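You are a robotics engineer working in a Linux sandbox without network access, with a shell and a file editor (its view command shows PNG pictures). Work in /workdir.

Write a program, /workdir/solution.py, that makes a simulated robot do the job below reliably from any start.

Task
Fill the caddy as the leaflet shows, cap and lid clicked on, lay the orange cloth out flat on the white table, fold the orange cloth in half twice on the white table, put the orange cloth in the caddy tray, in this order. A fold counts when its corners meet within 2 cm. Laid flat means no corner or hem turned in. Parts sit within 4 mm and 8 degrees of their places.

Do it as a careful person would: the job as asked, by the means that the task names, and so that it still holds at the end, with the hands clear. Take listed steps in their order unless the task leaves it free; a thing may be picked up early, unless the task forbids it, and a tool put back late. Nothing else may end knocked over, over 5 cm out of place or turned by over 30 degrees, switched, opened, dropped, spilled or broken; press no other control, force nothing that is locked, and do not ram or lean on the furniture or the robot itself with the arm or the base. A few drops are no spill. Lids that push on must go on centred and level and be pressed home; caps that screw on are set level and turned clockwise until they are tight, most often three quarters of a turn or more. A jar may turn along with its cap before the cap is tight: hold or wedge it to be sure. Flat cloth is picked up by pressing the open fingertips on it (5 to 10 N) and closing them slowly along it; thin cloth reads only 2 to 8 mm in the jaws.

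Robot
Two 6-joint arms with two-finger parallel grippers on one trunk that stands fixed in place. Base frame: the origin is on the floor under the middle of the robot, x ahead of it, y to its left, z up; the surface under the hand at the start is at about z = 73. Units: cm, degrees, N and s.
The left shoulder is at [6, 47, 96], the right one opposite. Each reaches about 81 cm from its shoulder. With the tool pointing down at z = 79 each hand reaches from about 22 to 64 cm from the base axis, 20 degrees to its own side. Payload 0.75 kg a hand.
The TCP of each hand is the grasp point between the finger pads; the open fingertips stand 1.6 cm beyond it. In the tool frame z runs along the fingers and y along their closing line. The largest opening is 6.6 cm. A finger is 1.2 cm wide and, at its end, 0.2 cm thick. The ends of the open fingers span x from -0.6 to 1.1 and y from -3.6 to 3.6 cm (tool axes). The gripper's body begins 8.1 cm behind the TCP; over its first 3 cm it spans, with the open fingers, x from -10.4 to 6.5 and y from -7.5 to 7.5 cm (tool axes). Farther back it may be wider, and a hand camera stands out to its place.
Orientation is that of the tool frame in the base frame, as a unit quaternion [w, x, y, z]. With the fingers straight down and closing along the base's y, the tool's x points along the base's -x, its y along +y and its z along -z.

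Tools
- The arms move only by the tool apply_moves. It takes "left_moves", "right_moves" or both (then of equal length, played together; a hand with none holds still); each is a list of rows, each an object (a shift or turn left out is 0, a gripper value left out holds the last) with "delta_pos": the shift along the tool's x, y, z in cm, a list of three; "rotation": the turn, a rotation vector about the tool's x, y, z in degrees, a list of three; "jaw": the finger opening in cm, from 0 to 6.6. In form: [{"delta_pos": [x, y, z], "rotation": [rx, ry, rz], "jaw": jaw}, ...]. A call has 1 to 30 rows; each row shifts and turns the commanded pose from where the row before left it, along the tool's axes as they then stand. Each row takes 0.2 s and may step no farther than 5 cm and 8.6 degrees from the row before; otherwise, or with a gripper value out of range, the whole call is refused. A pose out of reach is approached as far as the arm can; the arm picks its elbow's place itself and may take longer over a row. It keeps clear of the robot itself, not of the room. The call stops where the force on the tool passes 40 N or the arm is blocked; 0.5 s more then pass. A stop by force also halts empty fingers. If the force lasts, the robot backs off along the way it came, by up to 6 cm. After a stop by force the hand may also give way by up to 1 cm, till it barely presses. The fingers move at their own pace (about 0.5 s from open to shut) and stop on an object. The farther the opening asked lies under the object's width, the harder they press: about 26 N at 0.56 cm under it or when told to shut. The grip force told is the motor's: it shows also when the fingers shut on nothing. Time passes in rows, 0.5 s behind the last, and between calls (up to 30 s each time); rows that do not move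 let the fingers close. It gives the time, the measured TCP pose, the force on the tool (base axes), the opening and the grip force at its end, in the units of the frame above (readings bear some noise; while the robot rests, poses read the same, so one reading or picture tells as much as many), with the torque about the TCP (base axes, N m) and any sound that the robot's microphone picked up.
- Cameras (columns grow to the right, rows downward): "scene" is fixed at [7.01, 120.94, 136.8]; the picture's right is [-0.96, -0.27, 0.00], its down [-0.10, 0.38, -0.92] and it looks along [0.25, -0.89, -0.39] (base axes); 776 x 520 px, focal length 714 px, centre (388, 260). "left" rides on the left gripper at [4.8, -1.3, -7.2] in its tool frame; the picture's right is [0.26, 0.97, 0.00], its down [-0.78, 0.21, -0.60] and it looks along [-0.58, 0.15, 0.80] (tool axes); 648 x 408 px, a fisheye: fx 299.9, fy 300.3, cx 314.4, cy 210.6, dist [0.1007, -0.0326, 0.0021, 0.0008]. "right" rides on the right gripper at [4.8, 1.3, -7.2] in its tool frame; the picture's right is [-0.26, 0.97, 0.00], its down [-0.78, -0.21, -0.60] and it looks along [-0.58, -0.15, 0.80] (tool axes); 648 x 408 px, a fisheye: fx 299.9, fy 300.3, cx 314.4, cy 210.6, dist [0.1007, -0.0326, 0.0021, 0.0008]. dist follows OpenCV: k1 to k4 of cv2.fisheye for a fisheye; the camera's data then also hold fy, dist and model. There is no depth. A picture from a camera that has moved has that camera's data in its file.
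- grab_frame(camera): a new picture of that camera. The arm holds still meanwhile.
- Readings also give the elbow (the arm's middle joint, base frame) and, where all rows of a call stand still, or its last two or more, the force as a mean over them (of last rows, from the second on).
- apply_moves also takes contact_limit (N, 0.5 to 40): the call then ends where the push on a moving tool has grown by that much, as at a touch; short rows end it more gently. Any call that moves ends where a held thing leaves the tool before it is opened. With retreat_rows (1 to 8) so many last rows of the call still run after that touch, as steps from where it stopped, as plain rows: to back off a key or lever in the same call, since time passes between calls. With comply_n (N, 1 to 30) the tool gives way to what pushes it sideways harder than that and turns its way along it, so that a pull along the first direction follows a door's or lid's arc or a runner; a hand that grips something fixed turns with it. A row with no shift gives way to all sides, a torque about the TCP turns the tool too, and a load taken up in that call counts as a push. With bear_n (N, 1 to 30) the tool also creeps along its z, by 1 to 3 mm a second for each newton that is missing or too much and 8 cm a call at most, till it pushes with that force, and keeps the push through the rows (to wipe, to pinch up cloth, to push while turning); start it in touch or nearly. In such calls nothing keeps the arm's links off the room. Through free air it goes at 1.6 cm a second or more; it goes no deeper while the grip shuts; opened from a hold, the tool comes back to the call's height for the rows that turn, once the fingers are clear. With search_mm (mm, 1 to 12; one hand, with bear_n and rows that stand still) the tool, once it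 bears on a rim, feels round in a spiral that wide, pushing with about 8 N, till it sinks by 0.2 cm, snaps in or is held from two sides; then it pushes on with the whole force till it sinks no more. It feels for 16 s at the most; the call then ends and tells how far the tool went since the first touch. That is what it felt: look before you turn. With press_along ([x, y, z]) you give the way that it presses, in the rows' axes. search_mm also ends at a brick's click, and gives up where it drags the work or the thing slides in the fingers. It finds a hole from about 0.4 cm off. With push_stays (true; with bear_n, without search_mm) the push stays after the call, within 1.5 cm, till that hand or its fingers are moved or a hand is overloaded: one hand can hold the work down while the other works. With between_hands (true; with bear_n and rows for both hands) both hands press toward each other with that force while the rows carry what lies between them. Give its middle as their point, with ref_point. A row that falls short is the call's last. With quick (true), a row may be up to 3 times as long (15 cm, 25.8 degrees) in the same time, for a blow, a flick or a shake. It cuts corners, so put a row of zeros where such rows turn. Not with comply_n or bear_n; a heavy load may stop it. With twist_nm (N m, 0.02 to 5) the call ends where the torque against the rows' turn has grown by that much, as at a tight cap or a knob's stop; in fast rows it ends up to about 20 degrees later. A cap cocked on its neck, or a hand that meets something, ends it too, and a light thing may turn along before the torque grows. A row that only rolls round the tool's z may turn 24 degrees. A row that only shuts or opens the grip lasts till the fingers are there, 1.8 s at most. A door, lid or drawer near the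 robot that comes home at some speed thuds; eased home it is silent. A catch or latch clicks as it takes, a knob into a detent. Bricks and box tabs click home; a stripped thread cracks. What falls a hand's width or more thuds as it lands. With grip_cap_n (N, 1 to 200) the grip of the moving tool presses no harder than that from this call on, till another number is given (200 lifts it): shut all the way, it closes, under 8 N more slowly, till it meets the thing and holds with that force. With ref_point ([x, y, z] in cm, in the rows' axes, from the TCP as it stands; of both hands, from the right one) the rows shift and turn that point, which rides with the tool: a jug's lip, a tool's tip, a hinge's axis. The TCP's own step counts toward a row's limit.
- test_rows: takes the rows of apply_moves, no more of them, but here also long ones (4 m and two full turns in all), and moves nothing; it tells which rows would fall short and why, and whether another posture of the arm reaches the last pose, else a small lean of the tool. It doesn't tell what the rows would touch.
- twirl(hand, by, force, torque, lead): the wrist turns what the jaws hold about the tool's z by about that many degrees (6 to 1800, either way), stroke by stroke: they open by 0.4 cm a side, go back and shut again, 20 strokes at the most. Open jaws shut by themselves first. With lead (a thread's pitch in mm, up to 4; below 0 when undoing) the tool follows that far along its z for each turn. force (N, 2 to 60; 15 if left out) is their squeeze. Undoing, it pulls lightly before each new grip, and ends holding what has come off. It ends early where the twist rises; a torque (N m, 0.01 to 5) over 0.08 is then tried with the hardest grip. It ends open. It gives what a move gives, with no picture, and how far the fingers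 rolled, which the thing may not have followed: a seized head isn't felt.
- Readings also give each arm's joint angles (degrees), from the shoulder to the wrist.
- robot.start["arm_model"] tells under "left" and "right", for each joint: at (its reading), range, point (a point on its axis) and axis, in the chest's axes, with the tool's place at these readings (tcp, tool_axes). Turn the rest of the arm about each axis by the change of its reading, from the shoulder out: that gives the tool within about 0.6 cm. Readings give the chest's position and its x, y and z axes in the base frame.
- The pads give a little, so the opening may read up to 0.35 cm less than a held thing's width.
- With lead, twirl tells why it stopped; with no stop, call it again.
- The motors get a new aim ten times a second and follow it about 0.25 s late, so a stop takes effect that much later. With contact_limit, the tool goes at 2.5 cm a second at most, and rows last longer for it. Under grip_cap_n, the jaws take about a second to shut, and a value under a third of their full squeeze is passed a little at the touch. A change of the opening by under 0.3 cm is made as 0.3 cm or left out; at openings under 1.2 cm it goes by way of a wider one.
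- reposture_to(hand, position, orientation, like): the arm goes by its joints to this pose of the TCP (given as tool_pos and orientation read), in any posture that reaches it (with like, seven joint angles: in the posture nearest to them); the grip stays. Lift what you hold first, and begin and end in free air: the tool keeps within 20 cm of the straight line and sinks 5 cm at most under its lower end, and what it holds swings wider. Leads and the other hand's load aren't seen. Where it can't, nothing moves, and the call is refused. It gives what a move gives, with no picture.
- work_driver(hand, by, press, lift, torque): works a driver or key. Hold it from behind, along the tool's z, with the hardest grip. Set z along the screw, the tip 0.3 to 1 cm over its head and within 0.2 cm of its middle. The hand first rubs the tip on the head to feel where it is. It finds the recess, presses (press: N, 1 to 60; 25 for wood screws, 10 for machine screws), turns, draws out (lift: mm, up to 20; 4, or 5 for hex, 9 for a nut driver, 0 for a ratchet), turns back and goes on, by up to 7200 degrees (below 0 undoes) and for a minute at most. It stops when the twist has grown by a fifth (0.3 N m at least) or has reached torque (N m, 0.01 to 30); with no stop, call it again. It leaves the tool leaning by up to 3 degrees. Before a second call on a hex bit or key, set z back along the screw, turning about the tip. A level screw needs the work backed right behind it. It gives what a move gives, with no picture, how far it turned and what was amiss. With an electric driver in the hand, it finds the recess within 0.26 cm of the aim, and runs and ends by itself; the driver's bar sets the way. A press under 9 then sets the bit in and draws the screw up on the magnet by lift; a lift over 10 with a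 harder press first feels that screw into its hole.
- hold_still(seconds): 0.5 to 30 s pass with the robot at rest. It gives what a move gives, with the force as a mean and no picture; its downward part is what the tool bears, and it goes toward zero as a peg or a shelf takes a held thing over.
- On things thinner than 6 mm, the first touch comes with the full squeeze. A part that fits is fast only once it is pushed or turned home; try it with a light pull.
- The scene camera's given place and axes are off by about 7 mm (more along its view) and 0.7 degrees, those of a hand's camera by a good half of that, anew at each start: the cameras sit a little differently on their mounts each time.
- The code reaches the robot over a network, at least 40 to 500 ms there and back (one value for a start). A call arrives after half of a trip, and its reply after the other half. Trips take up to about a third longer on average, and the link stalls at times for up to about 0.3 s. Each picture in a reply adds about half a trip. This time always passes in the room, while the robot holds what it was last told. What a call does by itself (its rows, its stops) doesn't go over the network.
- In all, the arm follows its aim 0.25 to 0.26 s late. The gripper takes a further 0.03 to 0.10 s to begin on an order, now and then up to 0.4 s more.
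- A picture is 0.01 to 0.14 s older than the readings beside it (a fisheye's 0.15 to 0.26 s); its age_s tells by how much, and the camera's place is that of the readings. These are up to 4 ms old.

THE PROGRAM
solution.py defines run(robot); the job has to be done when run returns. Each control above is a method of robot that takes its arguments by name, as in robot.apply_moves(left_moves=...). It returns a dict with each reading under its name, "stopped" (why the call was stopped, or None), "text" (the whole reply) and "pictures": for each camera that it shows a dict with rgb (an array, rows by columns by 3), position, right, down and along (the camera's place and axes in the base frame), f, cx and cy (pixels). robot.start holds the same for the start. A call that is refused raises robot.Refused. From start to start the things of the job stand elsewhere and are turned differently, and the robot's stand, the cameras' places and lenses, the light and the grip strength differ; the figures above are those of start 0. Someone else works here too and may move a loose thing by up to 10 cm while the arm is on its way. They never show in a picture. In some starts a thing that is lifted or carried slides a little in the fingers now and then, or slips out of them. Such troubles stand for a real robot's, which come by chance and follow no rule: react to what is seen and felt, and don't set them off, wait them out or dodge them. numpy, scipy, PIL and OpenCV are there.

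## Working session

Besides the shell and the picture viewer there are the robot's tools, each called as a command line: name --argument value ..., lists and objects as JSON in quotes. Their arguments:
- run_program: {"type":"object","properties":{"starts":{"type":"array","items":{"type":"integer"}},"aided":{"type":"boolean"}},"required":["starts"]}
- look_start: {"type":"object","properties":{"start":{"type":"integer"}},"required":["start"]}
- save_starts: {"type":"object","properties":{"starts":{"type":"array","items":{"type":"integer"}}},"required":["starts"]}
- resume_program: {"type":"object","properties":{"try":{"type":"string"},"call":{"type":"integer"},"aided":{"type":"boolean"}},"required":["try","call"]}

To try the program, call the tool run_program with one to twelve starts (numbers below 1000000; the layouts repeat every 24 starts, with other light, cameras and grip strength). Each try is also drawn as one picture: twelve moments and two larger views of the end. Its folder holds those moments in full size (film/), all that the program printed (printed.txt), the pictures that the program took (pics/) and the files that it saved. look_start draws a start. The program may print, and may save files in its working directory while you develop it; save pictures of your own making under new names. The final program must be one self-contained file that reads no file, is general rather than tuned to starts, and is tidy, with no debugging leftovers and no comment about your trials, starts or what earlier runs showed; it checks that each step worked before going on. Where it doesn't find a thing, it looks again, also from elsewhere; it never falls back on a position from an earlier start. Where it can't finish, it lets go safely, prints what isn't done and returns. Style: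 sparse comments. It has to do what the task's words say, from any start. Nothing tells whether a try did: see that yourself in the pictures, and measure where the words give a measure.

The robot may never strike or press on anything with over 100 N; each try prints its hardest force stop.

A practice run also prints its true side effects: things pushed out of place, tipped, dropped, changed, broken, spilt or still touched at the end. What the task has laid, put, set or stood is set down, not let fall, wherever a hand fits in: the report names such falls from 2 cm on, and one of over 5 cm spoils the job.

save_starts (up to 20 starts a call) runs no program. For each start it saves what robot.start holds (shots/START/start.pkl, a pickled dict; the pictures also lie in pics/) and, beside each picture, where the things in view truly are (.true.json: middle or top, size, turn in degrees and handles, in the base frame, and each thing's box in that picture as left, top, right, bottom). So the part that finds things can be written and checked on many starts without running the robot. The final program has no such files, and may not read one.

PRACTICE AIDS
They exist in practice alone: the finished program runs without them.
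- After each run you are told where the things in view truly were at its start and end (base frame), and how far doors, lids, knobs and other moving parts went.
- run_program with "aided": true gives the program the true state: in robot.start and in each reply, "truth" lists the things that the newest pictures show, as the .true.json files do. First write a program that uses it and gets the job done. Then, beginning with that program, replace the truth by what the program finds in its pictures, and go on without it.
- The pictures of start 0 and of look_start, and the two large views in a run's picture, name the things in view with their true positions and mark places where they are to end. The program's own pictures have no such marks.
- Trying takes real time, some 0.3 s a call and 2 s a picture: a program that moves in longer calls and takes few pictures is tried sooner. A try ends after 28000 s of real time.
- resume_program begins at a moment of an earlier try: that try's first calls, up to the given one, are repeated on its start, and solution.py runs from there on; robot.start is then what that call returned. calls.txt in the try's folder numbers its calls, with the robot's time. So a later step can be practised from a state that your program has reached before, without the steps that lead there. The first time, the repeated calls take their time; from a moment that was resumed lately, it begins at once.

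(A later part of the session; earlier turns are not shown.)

```bash
cd /workdir && ls && wc -l src/*.py exp/*.py
```

```text
exp
mk.sh
pics
runs
shots
solution.py
src
start0
tmp
    75 src/a_core.py
   135 src/b_view.py
   316 src/c_models.py
   215 src/d_arm.py
    64 src/e_cell.py
   111 src/f_sheet.py
   247 src/g_cloth.py
   174 src/h_fold.py
    29 exp/c1.py
    24 exp/c2.py
    58 exp/c3.py
    22 exp/c4.py
    32 exp/c5.py
    57 exp/clothlog.py
    83 exp/common.py
    17 exp/e1.py
    17 exp/e2.py
    51 exp/f1.py
    43 exp/f2.py
    45 exp/f3.py
    51 exp/f4.py
    83 exp/f5.py
    65 exp/f6.py
   105 exp/f7.py
    14 exp/f8.py
    15 exp/res.py
    33 exp/scoop.py
  2181 total
```

```bash
cd /workdir && cat src/a_core.py src/b_view.py src/d_arm.py
```

```text
import itertools
import math

import cv2
import numpy as np
from scipy import ndimage
from scipy.optimize import least_squares
from scipy.spatial.transform import Rotation

UP = np.array([0.0, 0.0, 1.0])
TABLE = 73.0
UPPER_ARM, FOREARM, HAND, LOWEST_RISE = 30.59, 30.0, 19.97, 8.7


class Trouble(Exception):
    """A step that cannot be finished."""


def vec(*a):
    return np.array(a, float)


def norm(v):
    return float(np.linalg.norm(v))


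def unit(v):
    return np.asarray(v, float) / max(norm(v), 1e-9)


def at(xy, z):
    return vec(xy[0], xy[1], z)


def wrap(a, period=360.0):
    return (a + period / 2) % period - period / 2


def heading(v):
    return math.degrees(math.atan2(v[1], v[0]))


def toward(angle):
    return vec(math.cos(math.radians(angle)), math.sin(math.radians(angle)))


def turn(rotvec_deg):
    return Rotation.from_rotvec(np.radians(rotvec_deg)).as_matrix()


def turn_of(matrix):
    return np.degrees(Rotation.from_matrix(matrix).as_rotvec())


def tipped(tilt):
    return turn([tilt[1], -tilt[0], 0])


def attitude(yaw, tilt=(0, 0)):
    """Tool axes. The camera looks toward yaw; the fingers are tipped toward tilt, by its length in degrees."""
    return tipped(tilt) @ turn([0, 0, yaw]) @ np.diag([-1.0, 1.0, -1.0])


def angles_of(R):
    tilt = math.degrees(math.acos(np.clip(-R[2, 2], -1, 1))) * unit(R[:2, 2])
    return heading(-(tipped(tilt).T @ R)[:, 0]), tilt


def pose(p, yaw, tilt=(0, 0)):
    """A hand's pose as six numbers that may be interpolated."""
    return np.r_[p, yaw, tilt].astype(float)


def axes(q):
    return attitude(q[3], q[4:])


# ---------------------------------------------------------------- pictures

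COLOURS = {'red': (3, 9, 0.35), 'orange': (23.5, 9, 0.33), 'yellow': (52, 8, 0.45), 'blue': (209, 12, 0.33),
           'purple': (275, 20, 0.25)}  # hue, its tolerance, least saturation


class View:
    """A picture and the pose of the camera that took it."""

    def __init__(self, picture):
        self.rgb = cv2.GaussianBlur(np.asarray(picture['rgb'], np.float32), (0, 0), 0.8)
        self.grey = self.rgb.mean(2)
        u, _, vt = np.linalg.svd(np.column_stack([picture['right'], picture['down'], picture['along']]))
        self.R, self.p = u @ vt, vec(*picture['position'])
        self.focal = vec(picture['f'], picture.get('fy', picture['f']))
        self.centre = vec(picture['cx'], picture['cy'])
        self.angle = np.linspace(0, 1.5, 600)
        if picture.get('model') == 'fisheye':
            self.radius = self.angle * np.polyval(np.r_[np.ravel(picture['dist'])[::-1], 1], self.angle ** 2)
        else:
            self.radius = np.tan(self.angle)
        rows, cols = np.indices(self.grey.shape)
        self.clear = np.hypot((cols - self.centre[0]) / self.focal[0], (rows - self.centre[1]) / self.focal[1]) < 1.08
        self.clear[:2] = self.clear[-2:] = self.clear[:, :2] = self.clear[:, -2:] = False
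        px = self.rgb[::4, ::4][self.clear[::4, ::4]]
        plain = np.ptp(px, axis=1) < 0.35 * px.max(1) + 1
        px = px[plain] if plain.sum() > 200 else px
        self.white = np.median(px[px.mean(1) >= np.percentile(px.mean(1), 70)], 0) + 1
        self.hsv = cv2.cvtColor((self.rgb / self.white).astype(np.float32), cv2.COLOR_RGB2HSV)

    def tint(self, colour):
        """How strongly each pixel shows a colour."""
        if colour == 'white':
            return 0.5 * (1 - self.hsv[..., 1]) * self.hsv[..., 2]
        hue, tolerance, _ = COLOURS[colour]
        off = np.abs(wrap(self.hsv[..., 0] - hue)) / tolerance
        return self.hsv[..., 1] * self.hsv[..., 2] * np.clip(2 - off, 0, 1)

    def mask(self, colour):
        hue, tolerance, least = COLOURS[colour]
        h, s, v = np.moveaxis(self.hsv, -1, 0)
        return (np.abs(wrap(h - hue)) < tolerance) & (s > least) & (s * v > 0.07)

    def image_of(self, local):
        r = np.hypot(local[..., 0], local[..., 1]) + 1e-9
        scale = np.interp(np.arctan2(r, local[..., 2]), self.angle, self.radius) / r
        return self.centre + self.focal * local[..., :2] * scale[..., None]

    def pixels(self, points):
        return self.image_of((np.asarray(points, float) - self.p) @ self.R)

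    def rays(self, pixels):
        q = (np.asarray(pixels, float) - self.centre) / self.focal
        r = np.hypot(q[..., 0], q[..., 1]) + 1e-9
        angle = np.interp(r, self.radius, self.angle)
        return np.concatenate([q * (np.sin(angle) / r)[..., None], np.cos(angle)[..., None]], -1) @ self.R.T

    def on_level(self, pixels, z):
        d = self.rays(pixels)
        return self.p + d * ((z - self.p[2]) / np.minimum(d[..., 2], -1e-3))[..., None]

    def sees(self, pixels):
        return sample(self.clear.view(np.uint8), pixels, cv2.INTER_NEAREST) > 0


def sample(image, pixels, mode=cv2.INTER_LINEAR):
    q = np.asarray(pixels, np.float32)
    flat = q.reshape(-1, 2)
    padded = np.zeros((max(1, -(-len(flat) // 256)) * 256, 2), np.float32)
    padded[:len(flat)] = flat
    out = cv2.remap(image, padded.reshape(-1, 256, 2), None, mode)
    return out.reshape(-1, *image.shape[2:])[:len(flat)].reshape(q.shape[:-1] + image.shape[2:])


def segment(a, b, step):
    """Points along a line, each with a close neighbour that gives its direction."""
    a, b = np.asarray(a, float), np.asarray(b, float)
    n = max(2, int(norm(b - a) / step))
    points = a + np.outer((np.arange(n) + 0.5) / n, b - a)
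    return np.stack([points, points + 0.01 * unit(b - a)], 1)


def arc(centre, radius, start=0.0, end=2 * math.pi, n=48):
    a = (start + (end - start) * (np.arange(n) + 0.5) / n)[:, None] + vec(0, 0.01 * np.sign(end - start))
    return centre + radius * np.stack([np.cos(a), np.sin(a), 0 * a], -1)


def normals_of(pairs):
    t = pairs[:, 1] - pairs[:, 0]
    return np.column_stack([t[:, 1], -t[:, 0]]) / (np.linalg.norm(t, axis=1, keepdims=True) + 1e-12)


def nearest_edges(image, pixels, normals, signs, reach, least):
    """Offset along each normal to the best step of the given sign, and whether there is one."""
    steps = np.arange(-reach - 2, reach + 3)
    profile = sample(image, pixels[:, None] + steps[None, :, None] * normals[:, None])
    slope = (profile[:, 2:] - profile[:, :-2]) * np.reshape(signs, (-1, 1))
    left, mid, right = slope[:, :-2], slope[:, 1:-1], slope[:, 2:]
    steps = steps[2:-2]
    peaks = np.where((mid >= left) & (mid > right) & (mid > least), np.sqrt(np.abs(mid)), 0)
    peaks = peaks * np.exp(-0.5 * (steps / (0.6 * reach + 0.5)) ** 2)
    k, rows = peaks.argmax(1), np.arange(len(pixels))
    a, b, c = left[rows, k], mid[rows, k], right[rows, k]
    return steps[k] + np.clip(0.5 * (c - a) / np.maximum(2 * b - a - c, 1e-6), -0.5, 0.5), peaks[rows, k] > 0


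def fit_edges(image, edges, x, prior, reaches, least):
    """Fits parameters x so that a model's edges lie on the picture's.

    edges(x) gives the signs of the edges in view and a function from parameters to their pixel pairs.
    prior is (mean, spread) of x. Gives x, the share of edge points that fit, and their number.
    """
    x = np.array(x, float)
    mean, spread = (np.asarray(a, float) for a in prior)
    share, count = 0.0, 0
    for reach in reaches:
        signs, place = edges(x)
        if len(signs) < 8:
            return x, 0.0, 0
        pairs = place(x)
        base, normals = pairs[:, 0], normals_of(pairs)
        offset, found = nearest_edges(image, base, normals, signs, reach, least)
        jac = np.column_stack([((place(x + 1e-3 * e)[:, 0] - base) * normals).sum(1) / 1e-3 for e in np.eye(len(x))])
        step, miss = np.zeros(len(x)), offset
        for width in (reach, 0.5 * reach, 0.3 * reach, 0.2 * reach + 0.2):
            w = found / (1 + (miss / width) ** 2) ** 2 / (0.15 * reach + 0.7) ** 2
            step = np.linalg.solve(jac.T @ (w[:, None] * jac) + np.diag(spread ** -2),
                                   jac.T @ (w * offset) + (mean - x) * spread ** -2)
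            miss = offset - jac @ step
        x = x + step
        count = int((found & (np.abs(miss) < 1.2)).sum())
        share = count / len(signs)
    return x, share, count


# ---------------------------------------------------------------- the arms

def raised(q, by):
    return q + vec(0, 0, by, 0, 0, 0)


def tip_of(q):
    return q[:3] + axes(q) @ PAD


def tip_pose(p, yaw, tilt=(0, 0)):
    return pose(p - attitude(yaw, tilt) @ PAD, yaw, tilt)


def clearance(q, gap, balls):
    """Least distance from the hand at a pose to balls (x, y, z, radius)."""
    x, y, z = ((balls[:, :3] - q[:3]) @ axes(q)).T
    y, back = np.abs(y), np.clip(PAD[2] - z, 0, 7)

    def box(x0, x1, y0, y1, end):
        return np.linalg.norm([np.maximum(np.maximum(x0 - x, x - x1), 0), np.maximum(np.maximum(y0 - y, y - y1), 0),
                               np.maximum(z - end, 0)], axis=0)

    fingers = box(-0.16 - 0.4 * back, 0.83 + 0.31 * back, gap / 2, gap / 2 + 0.25 + 0.41 * back, PAD[2])
    body = np.minimum.reduce([box(-3.5, 3.5, 0, 7.5, -8), box(-10.4, 0, 0, 3.2, -8), box(0, 6.5, 0, 3.2, -6.3)])
    return float((np.minimum(fingers, body) - balls[:, 3]).min())


def hand_balls(q):
    balls = np.array([(0, 0, -1, 2.8), (0, 0, -5.5, 4), (0, 5, -10, 3), (0, -5, -10, 3), (-7.5, 0, -11, 3.3),
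                      (4, 0, -9, 2.8), (0, 0, -12, 4.5), (0, 0, -19, 4.5)])
    return np.column_stack([q[:3] + balls[:, :3] @ axes(q).T, balls[:, 3]])


class Arm:
    """One arm. Poses are true ones: the readings, corrected by what the camera has shown."""

    def __init__(self, rig, side):
        self.rig, self.side, self.sign = rig, side, 1 if side == 'left' else -1
        self.shoulder = vec(*rig.robot.start['arm_model'][side]['point'][1]) + rig.robot.start['chest position']
        self.mount = Mount(side)
        self.twist, self.shift = np.eye(3), np.zeros(3)
        self.read(rig.robot.start)
        self.sync()

    def read(self, reply):
        w, x, y, z = reply[self.side + '_orientation']
        self.read_p, self.read_R = vec(*reply[self.side + '_tool_pos']), Rotation.from_quat([x, y, z, w]).as_matrix()
        self.gap, self.force = reply[self.side + '_finger_gap'], vec(*reply[self.side + '_force'])

    def sync(self):
        self.aim_p, self.aim_R = self.read_p, self.read_R

    def bound_drift(self):
        """In free air the command lies no farther from the reading than friction can hold the arm."""
        self.aim_p = self.read_p + np.clip(self.aim_p - self.read_p, (-0.7, -0.7, -0.6), (0.7, 0.7, 1.6))

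    @property
    def p(self):
        return self.read_p + self.shift

    @property
    def R(self):
        return self.twist @ self.read_R

    def as_pose(self, p, R):
        yaw, tilt = angles_of(R)
        return pose(p, self.azimuth(p) + wrap(yaw - self.azimuth(p)), tilt)

    @property
    def now(self):
        return self.as_pose(self.p, self.R)

    @property
    def aim(self):
        return self.as_pose(self.aim_p + self.shift, self.twist @ self.aim_R)

    def azimuth(self, p):
        return heading(p[:2] - self.shoulder[:2])

    def spare(self, q):
        """By about how many cm a pose lies within reach and within the wrist's ranges."""
        _, across, along = (self.twist.T @ axes(q)).T
        wrist = q[:3] - self.shift - HAND * along - self.shoulder
        r, z, span = norm(wrist[:2]), wrist[2], norm(wrist)
        rise = heading((r, z)) + math.degrees(math.acos(min(1.0, span / (UPPER_ARM + FOREARM))))
        elbow = UPPER_ARM * toward(rise)
        forearm = unit(wrist - at(elbow[0] * unit(wrist[:2]), elbow[1]))
        hinge = unit(np.cross(forearm, along))
        bend, roll = (math.degrees(math.acos(np.clip(c, -1, 1))) for c in
                      (forearm @ along, hinge @ unit(np.cross(UP, wrist))))
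        yaw = q[3] - self.azimuth(q)
        spin = yaw + wrap(heading((hinge @ across, np.cross(across, hinge) @ along)) - yaw)
        outer = UPPER_ARM + FOREARM - span
        if heading((r, z)) < LOWEST_RISE and r > UPPER_ARM:
            outer = FOREARM - norm(vec(r, z) - UPPER_ARM * toward(LOWEST_RISE))
        return min(outer, span - 16, (bend - 15) / 5, (124 - bend) / 3, (140 - roll) / 8, (172 - abs(spin)) / 5)

    def eased(self, q, spare=1.0, most=70):
        """The pose, leaned outward about the fingertips as far as is needed to reach it."""
        tip, best = tip_of(q), q
        for lean in np.arange(0, min(most, 38 + 3 * (tip[2] - TABLE)) - norm(q[4:]), 1.5):
            best = max(best, tip_pose(tip, q[3], q[4:] + lean * toward(self.azimuth(tip))), key=self.spare)
            if self.spare(best) >= spare:
                break
        return best

    def tip_at(self, p, yaw=None, tilt=(0, 0)):
        return self.eased(tip_pose(p, self.azimuth(p) if yaw is None else self.yaw_at(p, yaw), tilt))

    def viewing(self, target, height, yaw, tilt=(0, 0)):
        """A pose that shows the target just short of the gap between the fingers, the camera so far above it."""
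        R = attitude(yaw, tilt)
        ray = R @ self.mount.R @ vec(0, -0.25, 1)
        return pose(target + ray * height / ray[2] - R @ self.mount.p, yaw, tilt)

    def yaw_at(self, p, yaw):
        return self.azimuth(p) + wrap(yaw - self.azimuth(p))

    @property
    def tip(self):
        return self.p + self.R @ PAD

    def rows(self, poses, jaw=None):
        rows = []
        for q in poses:
            p, R = q[:3] - self.shift, self.twist.T @ axes(q)
            row = {'delta_pos': ((p - self.aim_p) @ self.aim_R).tolist(), 'rotation': turn_of(self.aim_R.T @ R).tolist()}
            rows.append(row if jaw is None else dict(row, jaw=float(jaw)))
            self.aim_p, self.aim_R = p, R
        return rows

    def go(self, *way, **options):
        return self.rig.go({self: way}, **options)

    def by(self, shift, **options):
        return self.go(self.aim + np.r_[shift, 0, 0, 0], **options)

    def miss(self, q):
        """What the hand lacks sideways of a pose that it was sent to."""
        return np.r_[(tip_of(q) - self.tip)[:2], 0, 0, 0, 0]

    def jaw(self, opening, **options):
        return self.go(self.aim, jaw=opening, **options)

    def press(self, force, poses=(), rest=0, jaws=(), **options):
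        """Bears down with a force: at rest, then through poses, then while the jaws move."""
        down = -self.twist.T @ UP
        along = (down @ self.aim_R).tolist()
        rows = [{}] * rest + self.rows(poses) + [{'jaw': float(j), 'delta_pos': [0, 0, 0.002]} for j in jaws]
        stopped = self.rig.play({self: rows}, bear_n=force, press_along=along, **options)
        if not stopped:
            self.aim_p = self.aim_p + down * ((self.read_p - self.aim_p) @ down + 0.2 + force / 15)
        return stopped

    def look(self):
        """A picture whose pose is that of the hand as corrected so far."""
        if self.gap > 2:
            self.bound_drift()
        return self.placed(View(self.rig.robot.grab_frame(camera=self.side)['pictures'][self.side]))

    def placed(self, view):
        if self.mount.share < 0.85 and self.gap > 2:
            self.mount.measure(view, self.gap)
        view.read_p, view.read_R = self.read_p, self.read_R
        view.tool_p, view.tool_R = self.p, self.R
        view.p, view.R = self.p + self.R @ self.mount.p, self.R @ self.mount.R
        view.clear &= ~self.mount.fingers(view, self.gap)
        return view

    def correct(self, view):
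        """Takes the hand's true pose from a view that was located."""
        view.tool_R = view.R @ self.mount.R.T
        view.tool_p = view.p - view.tool_R @ self.mount.p
        self.twist, self.shift = view.tool_R @ view.read_R.T, view.tool_p - view.read_p


def in_steps(paths, cm, degrees):
    fine = {arm: path[:1] for arm, path in paths.items()}
    for goals in list(zip(*paths.values()))[1:]:
        spans = [goal - fine[arm][-1] for arm, goal in zip(paths, goals)]
        n = max(1, *(math.ceil(max(norm(s[:3]) / cm, norm(s[3:]) / degrees)) for s in spans))
        for arm, span in zip(paths, spans):
            fine[arm] += [fine[arm][-1] + span * k / n for k in range(1, n + 1)]
    return fine


class Rig:
    def __init__(self, robot):
        self.robot = robot
        self.left, self.right = Arm(self, 'left'), Arm(self, 'right')
        self.arms = (self.left, self.right)
        self.heard = ''

    def go(self, ways, step=4.0, jaw=None, rest=0, **options):
        """Moves hands through equally many poses, in time with each other. Gives why it stopped, or None."""
        paths = in_steps({arm: [arm.aim, *way] for arm, way in ways.items()}, step, 7.0)
        paths = in_steps({arm: path[:1] + [arm.eased(q, 0.5) for q in path[1:]] for arm, path in paths.items()}, 4.9, 8.2)
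        return self.play({arm: arm.rows(path[1:] + [path[-1]] * rest, jaw) for arm, path in paths.items()}, **options)

    def play(self, rows, **options):
        self.heard = ''
        for k in range(0, max(map(len, rows.values())), 30):
            reply = self.robot.apply_moves(**{arm.side + '_moves': r[k:k + 30] for arm, r in rows.items()}, **options)
            self.heard += reply['text']
            stopped = reply['stopped'] or ('out of reach' if 'out of reach' in reply['text'] else None)
            for arm in self.arms:
                arm.read(reply)
                if arm in rows and stopped:
                    arm.sync()
            if stopped:
                return stopped
        return None
```

```bash
cd /workdir && cat src/c_models.py src/e_cell.py
```

```text
# ---------------------------------------------------------------- the hand as its camera sees it

PAD = vec(0.33, 0.0, 1.66)
BLADE = [(0.83, 0, 1.66), (0.83, 0.22, 1.66), (-0.16, 0, 1.66), (-0.16, 0.22, 1.66), (1.48, 1.55, -1.5),
         (-1.81, 0.46, -3), (2.06, 2.72, -4.3), (2.06, 0.8, -4.3), (-3, 0.9, -6.4), (0, 0.9, -7), (0, 3, -7)]
KNUCKLE = [(x, y, z) for y in (0.6, 2.9) for x, z in
           ((2.1, -4.3), (2.6, -4.4), (2.9, -4.75), (3.0, -5.2), (2.9, -5.6), (2.1, -8), (1, -7.5), (1.3, -4.8))]


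class Mount:
    """Where a hand's camera sits in the tool frame, measured on the fingers in its picture."""

    def __init__(self, side):
        s = 1 if side == 'left' else -1
        self.told_p = vec(4.84, -1.27 * s, -7.25)
        self.told_R = turn([0, 0, -14.94 * s]) @ np.array([[0, -0.8013, -0.5982], [1, 0, 0], [0, -0.5982, 0.8013]])
        self.told_R = Rotation.from_matrix(self.told_R).as_matrix()
        self.p, self.R, self.share = self.told_p, self.told_R, 0.6

    def measure(self, view, gap):
        pairs, signs = [], []
        for s in (-1, 1):
            a, a2, b, _, d, c = (np.array(BLADE[:6]) + [0, gap / 2, 0]) * [1, s, 1]
            for piece in (segment(a, b, 0.1)[1:-1], segment(b, c, 0.25)[1:], segment(d, a2, 0.18)[:-1]):
                pairs.append(piece)
                signs += [-s] * len(piece)
        pairs, signs = np.concatenate(pairs), np.array(signs)

        def place(x):
            return view.image_of((pairs - self.told_p - x[:3]) @ (turn(x[3:]) @ self.told_R))

        def contrast(x):
            q = place(x)
            n = 3 * normals_of(q) * signs[:, None]
            return np.clip(sample(shade, q[:, 0] + n) - sample(shade, q[:, 0] - n), -0.2, 0.8).mean()

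        shade, span = np.log(view.grey + 8), np.arange(-1.0, 1.01, 0.1)
        first = max((vec(dx, dy, dz, 0, 0, 0) for dx in span for dy in span for dz in (-0.5, 0, 0.5)), key=contrast)
        x, share, _ = fit_edges(view.grey, lambda x: (signs, place), first, (np.zeros(6), [0.3] * 6), (8, 5, 3, 2), 8)
        if share > self.share:
            self.p, self.R, self.share = self.told_p + x[:3], turn(x[3:]) @ self.told_R, share

    def fingers(self, view, gap):
        mask = np.zeros(view.grey.shape, np.uint8)
        for s in (-1, 1):
            for body in (BLADE, KNUCKLE):
                corners = (np.array(body) + [0, gap / 2, 0]) * [1, s, 1]
                points = (corners[:, None] + corners[None]).reshape(-1, 3) / 2
                cv2.fillConvexPoly(mask, cv2.convexHull(np.int32(view.image_of((points - self.p) @ self.R))), 1)
        return cv2.dilate(mask, np.ones((7, 7), np.uint8)) > 0


# ---------------------------------------------------------------- the caddy (origin: under the tray's middle)

class Caddy:
    HALF, WALL, HEIGHT, FLOOR, END = 9.43, 0.45, 2.17, 0.5, 15.18
    SOCKETS = {'tin': (12.28, -5.8, 2.23, 2.67, 1.7), 'brush': (12.28, 0.0, 0.68, 1.12, 3.6),
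               'spray': (12.28, 5.97, 1.62, 2.05, 3.6)}

    def __init__(self, xy=(0, 0), yaw=0.0):
        self.origin, self.yaw = at(xy, TABLE), yaw
        h, i = self.HALF, self.HALF - self.WALL
        self.boxes = [((-h, -h, 0), (h, h, self.FLOOR), 0.36), ((h, -h, 0), (self.END, h, self.FLOOR), 0.3)]
        for lo, hi in (((-h, -h), (-i, h)), ((i, -h), (h, h)), ((-h, -h), (h, -i)), ((-h, i), (h, h))):
            self.boxes.append(((*lo, 0), (*hi, self.HEIGHT), 0.42))
        pieces = []
        for half in (h, i):
            corners = [(-half, -half), (half, -half), (half, half), (-half, half)]
            pieces += [segment(at(corners[k - 1], self.HEIGHT), at(corners[k], self.HEIGHT), 0.45) for k in range(4)]
        plate = [(h, -h), (self.END, -h), (self.END, h), (h, h)]
        pieces += [segment(at(plate[k], self.FLOOR), at(plate[k + 1], self.FLOOR), 0.45) for k in range(3)]
        for x, y, inner, outer, top in self.SOCKETS.values():
            pieces += [arc(vec(x, y, top), r, n=int(16 + 12 * r)) for r in (inner, outer)]
        self.pairs = np.concatenate(pieces)

    def world(self, points):
        return self.origin + np.asarray(points, float) @ turn([0, 0, self.yaw]).T

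    def local(self, points):
        return (np.asarray(points, float) - self.origin) @ turn([0, 0, self.yaw])

    def cast(self, eye, rays):
        """Range and rough brightness of what each ray meets."""
        far, shade = np.full(len(rays), 1e3), np.ones(len(rays))

        def meet(t, valid, value):
            nearer = valid & (t > 0) & (t < far)
            far[nearer] = t[nearer]
            shade[nearer] = np.broadcast_to(value, t.shape)[nearer]

        rays = np.where(np.abs(rays) < 1e-9, 1e-9, rays)
        for lo, hi, top_shade in self.boxes:
            a, b = (np.array(lo) - eye) / rays, (np.array(hi) - eye) / rays
            enter = np.minimum(a, b)
            meet(enter.max(1), enter.max(1) < np.maximum(a, b).min(1), np.where(enter.argmax(1) == 2, top_shade, 0.2))
        for x, y, inner, outer, top in self.SOCKETS.values():
            o, d = eye[:2] - (x, y), rays[:, :2]
            t = (top - eye[2]) / rays[:, 2]
            r = np.linalg.norm(o + d * t[:, None], axis=1)
            meet(t, (r > inner) & (r < outer), 0.42)
            dd, od = (d * d).sum(1), d @ o
            for radius, sign in ((outer, -1), (inner, 1)):
                root = od ** 2 - dd * (o @ o - radius ** 2)
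                t = (-od + sign * np.sqrt(np.abs(root))) / dd
                z = eye[2] + t * rays[:, 2]
                meet(t, (root > 0) & (z > 0) & (z < top), 0.2)
        return far, shade

    def edges_seen(self, view):
        """Indices of the edge points in view, and whether each gets brighter or darker along its normal."""
        q = view.pixels(self.world(self.pairs))
        eye, n = self.local(view.p), normals_of(q)
        to_points = self.pairs[:, 0] - eye
        reach = np.linalg.norm(to_points, axis=1)
        shown = (self.cast(eye, to_points / reach[:, None])[0] > reach - 0.15) & view.sees(q[:, 0])
        before, after = (self.cast(eye, view.rays(q[:, 0] + s * n) @ turn([0, 0, self.yaw]))[1] for s in (-1.0, 1.0))
        keep = np.flatnonzero(shown & (np.abs(after - before) > 0.1))
        return keep, np.sign(after - before)[keep]

    def locate(self, view, pivot, slack, tilt=1.0, guesses=1):
        """Moves the view's pose, turning about the pivot, till the caddy's edges fit.

        Gives the share of the edge points that fit, and their number.
        """
        R0, p0 = view.R, view.p
        points = self.world(self.pairs)

        def placed(x):
            E = turn(x[3:])
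            return E @ R0, pivot + E @ (p0 - pivot) + x[:3]

        def image(x, keep):
            R, p = placed(x)
            return view.image_of((points[keep] - p) @ R)

        def edges(x):
            view.R, view.p = placed(x)
            keep, signs = self.edges_seen(view)
            return signs, lambda x: image(x, keep)

        keep, signs = (a[::2] for a in self.edges_seen(view))
        if len(keep) < 20:
            return 0.0, 0
        shade = np.log(view.grey + 10)
        slopes = np.dstack([np.clip(cv2.Sobel(shade, -1, *d) / 4, -0.15, 0.15) for d in ((1, 0), (0, 1))])
        slopes = cv2.GaussianBlur(slopes * view.clear[..., None], (0, 0), 0.8)
        span = np.arange(-slack, slack + 0.01, max(0.08, slack / 16))
        shifts = np.stack(np.meshgrid(span, span), -1).reshape(-1, 2)
        tips = [(0, 0)] + [tuple(tilt * toward(a)) for a in range(0, 360, 60) if guesses > 1]
        starts = []
        for tip in tips:
            for dz in np.linspace(-0.5, 0.5, 3) * slack:
                for spin in np.linspace(-2, 2, 3 if tilt < 2 else 5) * tilt:
                    x = vec(0, 0, dz, *tip, spin)
                    q = image(x, keep)
                    drift = np.stack([(image(x + 0.1 * e, keep) - q)[:, 0] / 0.1 for e in np.eye(6)[:2]])
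                    met = sample(slopes, q[:, 0] + np.tensordot(shifts, drift, 1), cv2.INTER_NEAREST)
                    score = (met * (normals_of(q) * signs[:, None])).sum((1, 2))
                    starts.append((score.max(), x + np.r_[shifts[score.argmax()], 0, 0, 0, 0]))
        starts = [x for _, x in sorted(starts, key=lambda s: -s[0])[:guesses + 1]] + [np.zeros(6)]
        prior, root = (np.zeros(6), [slack] * 3 + [tilt] * 3), np.sqrt(view.grey)
        fits = [fit_edges(root, edges, x, prior, (7, 5, 4, 3, 2, 2), 0.15) for x in starts]
        x, share, count = max(fits, key=lambda fit: fit[2])
        view.R, view.p = placed(x)
        return share, count

    @classmethod
    def guess(cls, view):
        """The dark oblong on the light table that looks most like the caddy."""
        cell = 0.5
        grid = np.stack(np.meshgrid(np.arange(15, 85, cell), np.arange(-75, 60, cell), indexing='ij'), -1)
        px = view.pixels(np.dstack([grid, np.full(grid.shape[:2], TABLE + 1.5)]))
        dark = np.where(sample(view.hsv[..., 2], px) < 0.52, 1.0, -1.0) * view.sees(px)
        offsets = np.stack(np.meshgrid(*[np.arange(-22, 22.1, cell)] * 2, indexing='ij'), -1)
        middle, best = vec((cls.END - cls.HALF) / 2, 0), (-1e9, None)
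        for yaw in range(-40, 41, 8):
            spin = turn([0, 0, yaw])[:2, :2]
            outside = (np.abs(offsets @ spin - middle) - vec((cls.END + cls.HALF) / 2, cls.HALF)).max(-1)
            score = cv2.filter2D(dark, -1, (outside < 0) - 2.0 * ((outside > 0.5) & (outside < 3)),
                                 borderType=cv2.BORDER_CONSTANT)
            if score.max() > best[0]:
                best = (score.max(), (grid.reshape(-1, 2)[score.argmax()], yaw))
        return cls(*best[1])


# ---------------------------------------------------------------- the round parts

def frame_along(axis):
    side = unit(np.cross(vec(0.1, 1, 0), axis))
    return np.column_stack([side, np.cross(axis, side), axis])


class Part:
    """A round part, known by its coloured bands: (colour, radius, from, to, coloured on top too)."""

    def __init__(self, name, radius, height, grip, bands, foot=0.0):
        self.name, self.radius, self.height, self.grip, self.bands, self.foot = name, radius, height, grip, bands, foot
        self.base = None

    @staticmethod
    def outline(band, base, axis, eye):
        _, r, low, high, solid = band
        F = frame_along(axis)
        eye = (eye - base) @ F
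        mid, half = math.atan2(eye[1], eye[0]), math.acos(min(1.0, r / max(norm(eye[:2]), 1e-6)))
        sides = [[vec(r * math.cos(a), r * math.sin(a), z) for z in (low, high)] for a in (mid + half, mid - half)]
        n = int(8 + 8 * r)
        pieces = [arc(low * UP, r, mid - half, mid + half, n)]
        if high > low:
            pieces.append(segment(*sides[0], 0.25))
        pieces.append(arc(high * UP, r, mid + half, mid - half + 2 * math.pi * solid, n + n // 2 * solid))
        if high > low:
            pieces.append(segment(*sides[1][::-1], 0.25))
        return np.concatenate(pieces)

    def drawn(self, view, band, base, axis):
        return view.pixels(base + self.outline(band, base, axis, view.p) @ frame_along(axis).T)

    def match(self, view, mask, base, axis=UP, band=None):
        """Pixels where the colour is as foreseen, and pixels where it is or should be."""
        q = self.drawn(view, band or self.bands[0], base, axis)[:, 0]
        pad = int(3 + 0.15 * np.ptp(q, axis=0).min())
        lo = np.maximum(q.min(0).astype(int) - pad, 0)
        hi = np.minimum(q.max(0).astype(int) + pad + 1, mask.shape[::-1])
        if (hi - lo).min() < 2:
            return 0, 0
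        window = np.s_[lo[1]:hi[1], lo[0]:hi[0]]
        shape = np.zeros(mask[window].shape, np.uint8)
        cv2.fillPoly(shape, [np.int32((q - lo) * 8)], 1, 8, 3)
        around = (cv2.dilate(shape, np.ones((2 * pad + 1,) * 2, np.uint8)) > 0) & view.clear[window]
        return int((mask[window] & around & (shape > 0)).sum()), int(((mask[window] | (shape > 0)) & around).sum())

    def fit(self, view, base, axis, spread, frame=np.eye(3), bands=None):
        """Fits the part near a given pose. spread: how far it may shift and turn about the frame's axes.

        Gives its base, its axis and the share of its outline that fits.
        """
        bands, spread = bands or self.bands, np.asarray(spread, float)
        pivot, rows = base + self.grip * axis, view.grey.shape[0]
        mask = view.mask(bands[0][0])

        def placed(x):
            new_axis = turn(frame @ x[3:]) @ axis
            return pivot + frame @ x[:3] - self.grip * new_axis, new_axis

        def overlap(x):
            both, either = self.match(view, mask, *placed(x), bands[0])
            return both / (either + 20) - 0.004 * ((x / spread) ** 2).sum()

        def edges(x):
            at_base, at_axis = placed(x)
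            pairs = [self.outline(band, at_base, at_axis, view.p) for band in bands]
            layer = np.concatenate([np.full(len(p), k * rows) for k, p in enumerate(pairs)])
            pairs = np.concatenate(pairs)

            def image(x):
                b, a = placed(x)
                return view.pixels(b + pairs @ frame_along(a).T)

            keep = view.sees(image(x)[:, 0])
            return np.ones(keep.sum()), lambda x: (image(x) + layer[:, None, None] * vec(0, 1))[keep]

        x = np.zeros(6)
        best = overlap(x)
        for size in (1.0, 0.5, 0.25, 0.12):
            for _ in range(5):
                steps = [x + s * size * spread * e for e in np.eye(6)[spread > 0.11] for s in (-1, 1)]
                scores = [overlap(step) for step in steps]
                if max(scores) <= best:
                    break
                best, x = max(scores), steps[int(np.argmax(scores))]
        layers = []
        for band in bands:
            tint = view.tint(band[0])
            shown = tint[view.mask(band[0])] if band[0] in COLOURS else np.zeros(0)
            layers.append(np.tanh(tint / (0.6 * np.median(shown) if len(shown) > 30 else 0.3)))
        x, share, count = fit_edges(np.vstack(layers), edges, x, (np.zeros(6), spread), (8, 6, 4, 3, 2), 0.06)
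        return *placed(x), share if count >= 12 else 0.0

    def find(self, views, allowed):
        """Where the part stands on the table, by all views together, or None."""
        colour, r, low, high, _ = self.bands[0]
        masks = [view.mask(colour) & view.clear for view in views]
        best = (0.0, None)
        for view, mask in zip(views, masks):
            joined = cv2.morphologyEx(mask.view(np.uint8), cv2.MORPH_CLOSE, np.ones((3, 3), np.uint8))
            _, _, stats, middles = cv2.connectedComponentsWithStats(joined)
            for area, middle in zip(stats[1:, 4], middles[1:]):
                base = at(view.on_level(middle, TABLE + self.foot + (low + high) / 2), TABLE + self.foot)
                if area < 25 or not allowed(base):
                    continue
                base, _, share = self.fit(view, base, UP, [0.8, 0.8, 0.1, 0.1, 0.1, 0.1])
                both, either = self.match(view, mask, base)
                score = both / (either + 40) * (0.5 + share)
                if score < 0.45:
                    continue
                for other, other_mask in zip(views, masks):
                    if other is not view:
                        near = [self.match(other, other_mask, base + 0.7 * vec(i, j, 0))
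                                for i in (-1, 0, 1) for j in (-1, 0, 1)]
                        both, either = max(near, key=lambda m: m[0] / (m[1] + 40))
                        score += 0.5 * (both - 0.35 * either) / (either + 100)
                if score > max(best[0], 0.45):
                    best = (score, base)
        return best[1]


def make_parts():
    return {part.name: part for part in (
        Part('tin', 2.15, 3.7, 2.3, [('yellow', 1.94, 3.7, 3.7, True), ('purple', 2.15, 1.1, 2.55, False)]),
        Part('lid', 2.4, 1.3, 0.8, [('purple', 2.4, 0.0, 1.3, True)]),
        Part('brush', 0.6, 11.0, 5.8, [('red', 0.62, 1.8, 7.1, False)], foot=0.6),
        Part('spray', 1.55, 9.6, 5.6, [('blue', 1.55, 4.0, 7.0, False)]),
        Part('cap', 1.5, 3.0, 1.7, [('blue', 1.5, 0.0, 3.0, True)]))}


# ---------------------------------------------------------------- the work place

class Cell(Rig):
    """The arms, and the caddy by which their readings are corrected."""

    def __init__(self, robot):
        super().__init__(robot)
        self.caddy = None
        self.first = {arm: arm.placed(View(robot.start['pictures'][arm.side])) for arm in self.arms}

    def home(self, arm):
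        return pose(arm.shoulder + vec(25, -3 * arm.sign, 4), 0)

    def park(self, *arms):
        ways = {}
        for arm in arms:
            if norm(arm.aim - self.home(arm)) > 3:
                high = arm.aim
                high[2] = max(high[2], 90)
                ways[arm] = [high, self.home(arm)]
        if ways:
            self.go(ways, step=4.8)

    def facing(self, arm, p, target):
        """A pose at p that has the target in the open part of the picture."""
        yaw = arm.azimuth(p) + np.clip(wrap(heading(target - p) - arm.azimuth(p)), -150, 150)
        lean = math.degrees(math.atan2(norm((target - p)[:2]) + 4.8, p[2] + 7.2 - target[2])) - 22
        return pose(p, yaw, np.clip(lean, -15, 45) * toward(yaw))

    def sight(self, arm, view, slack, tilt, guesses=1):
        """Places a view by the caddy, and the hand with it."""
        before = view.R, view.p
        share, count = self.caddy.locate(view, view.tool_p, slack, tilt, guesses)
        if share < 0.45 or count < 90:
            view.R, view.p = before
            return False
        arm.correct(view)
        return True

    def find_caddy(self):
        arm, view = self.right, self.first[self.right]
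        for p in ((34, -20, 108), (34, -40, 108), (34, -5, 108), None):
            self.caddy = Caddy.guess(view)
            if self.sight(arm, view, 3, 3.5, 8):
                return view
            if p is None:
                raise Trouble('the caddy was not found')
            self.park(self.left)
            arm.go(pose(p, 0, (5, 0)), rest=1)
            view = arm.look()

    def settle_frame(self, views):
        """Sets the caddy where the right hand's readings agree best with the views that were placed by it."""
        seen, read = np.array([v.tool_p for v in views]), np.array([v.read_p for v in views])
        a, b = seen[:, :2] - seen[:, :2].mean(0), read[:, :2] - read[:, :2].mean(0)
        spin = turn([0, 0, heading((np.sum(a * b), np.sum(a[:, 0] * b[:, 1] - a[:, 1] * b[:, 0])))])
        shift = at(read.mean(0) - spin @ seen.mean(0), 0)
        self.caddy.origin = spin @ self.caddy.origin + shift
        self.caddy.yaw += turn_of(spin)[2]
        for view in views:
            view.R, view.p = spin @ view.R, spin @ view.p + shift
            self.right.correct(view)
```

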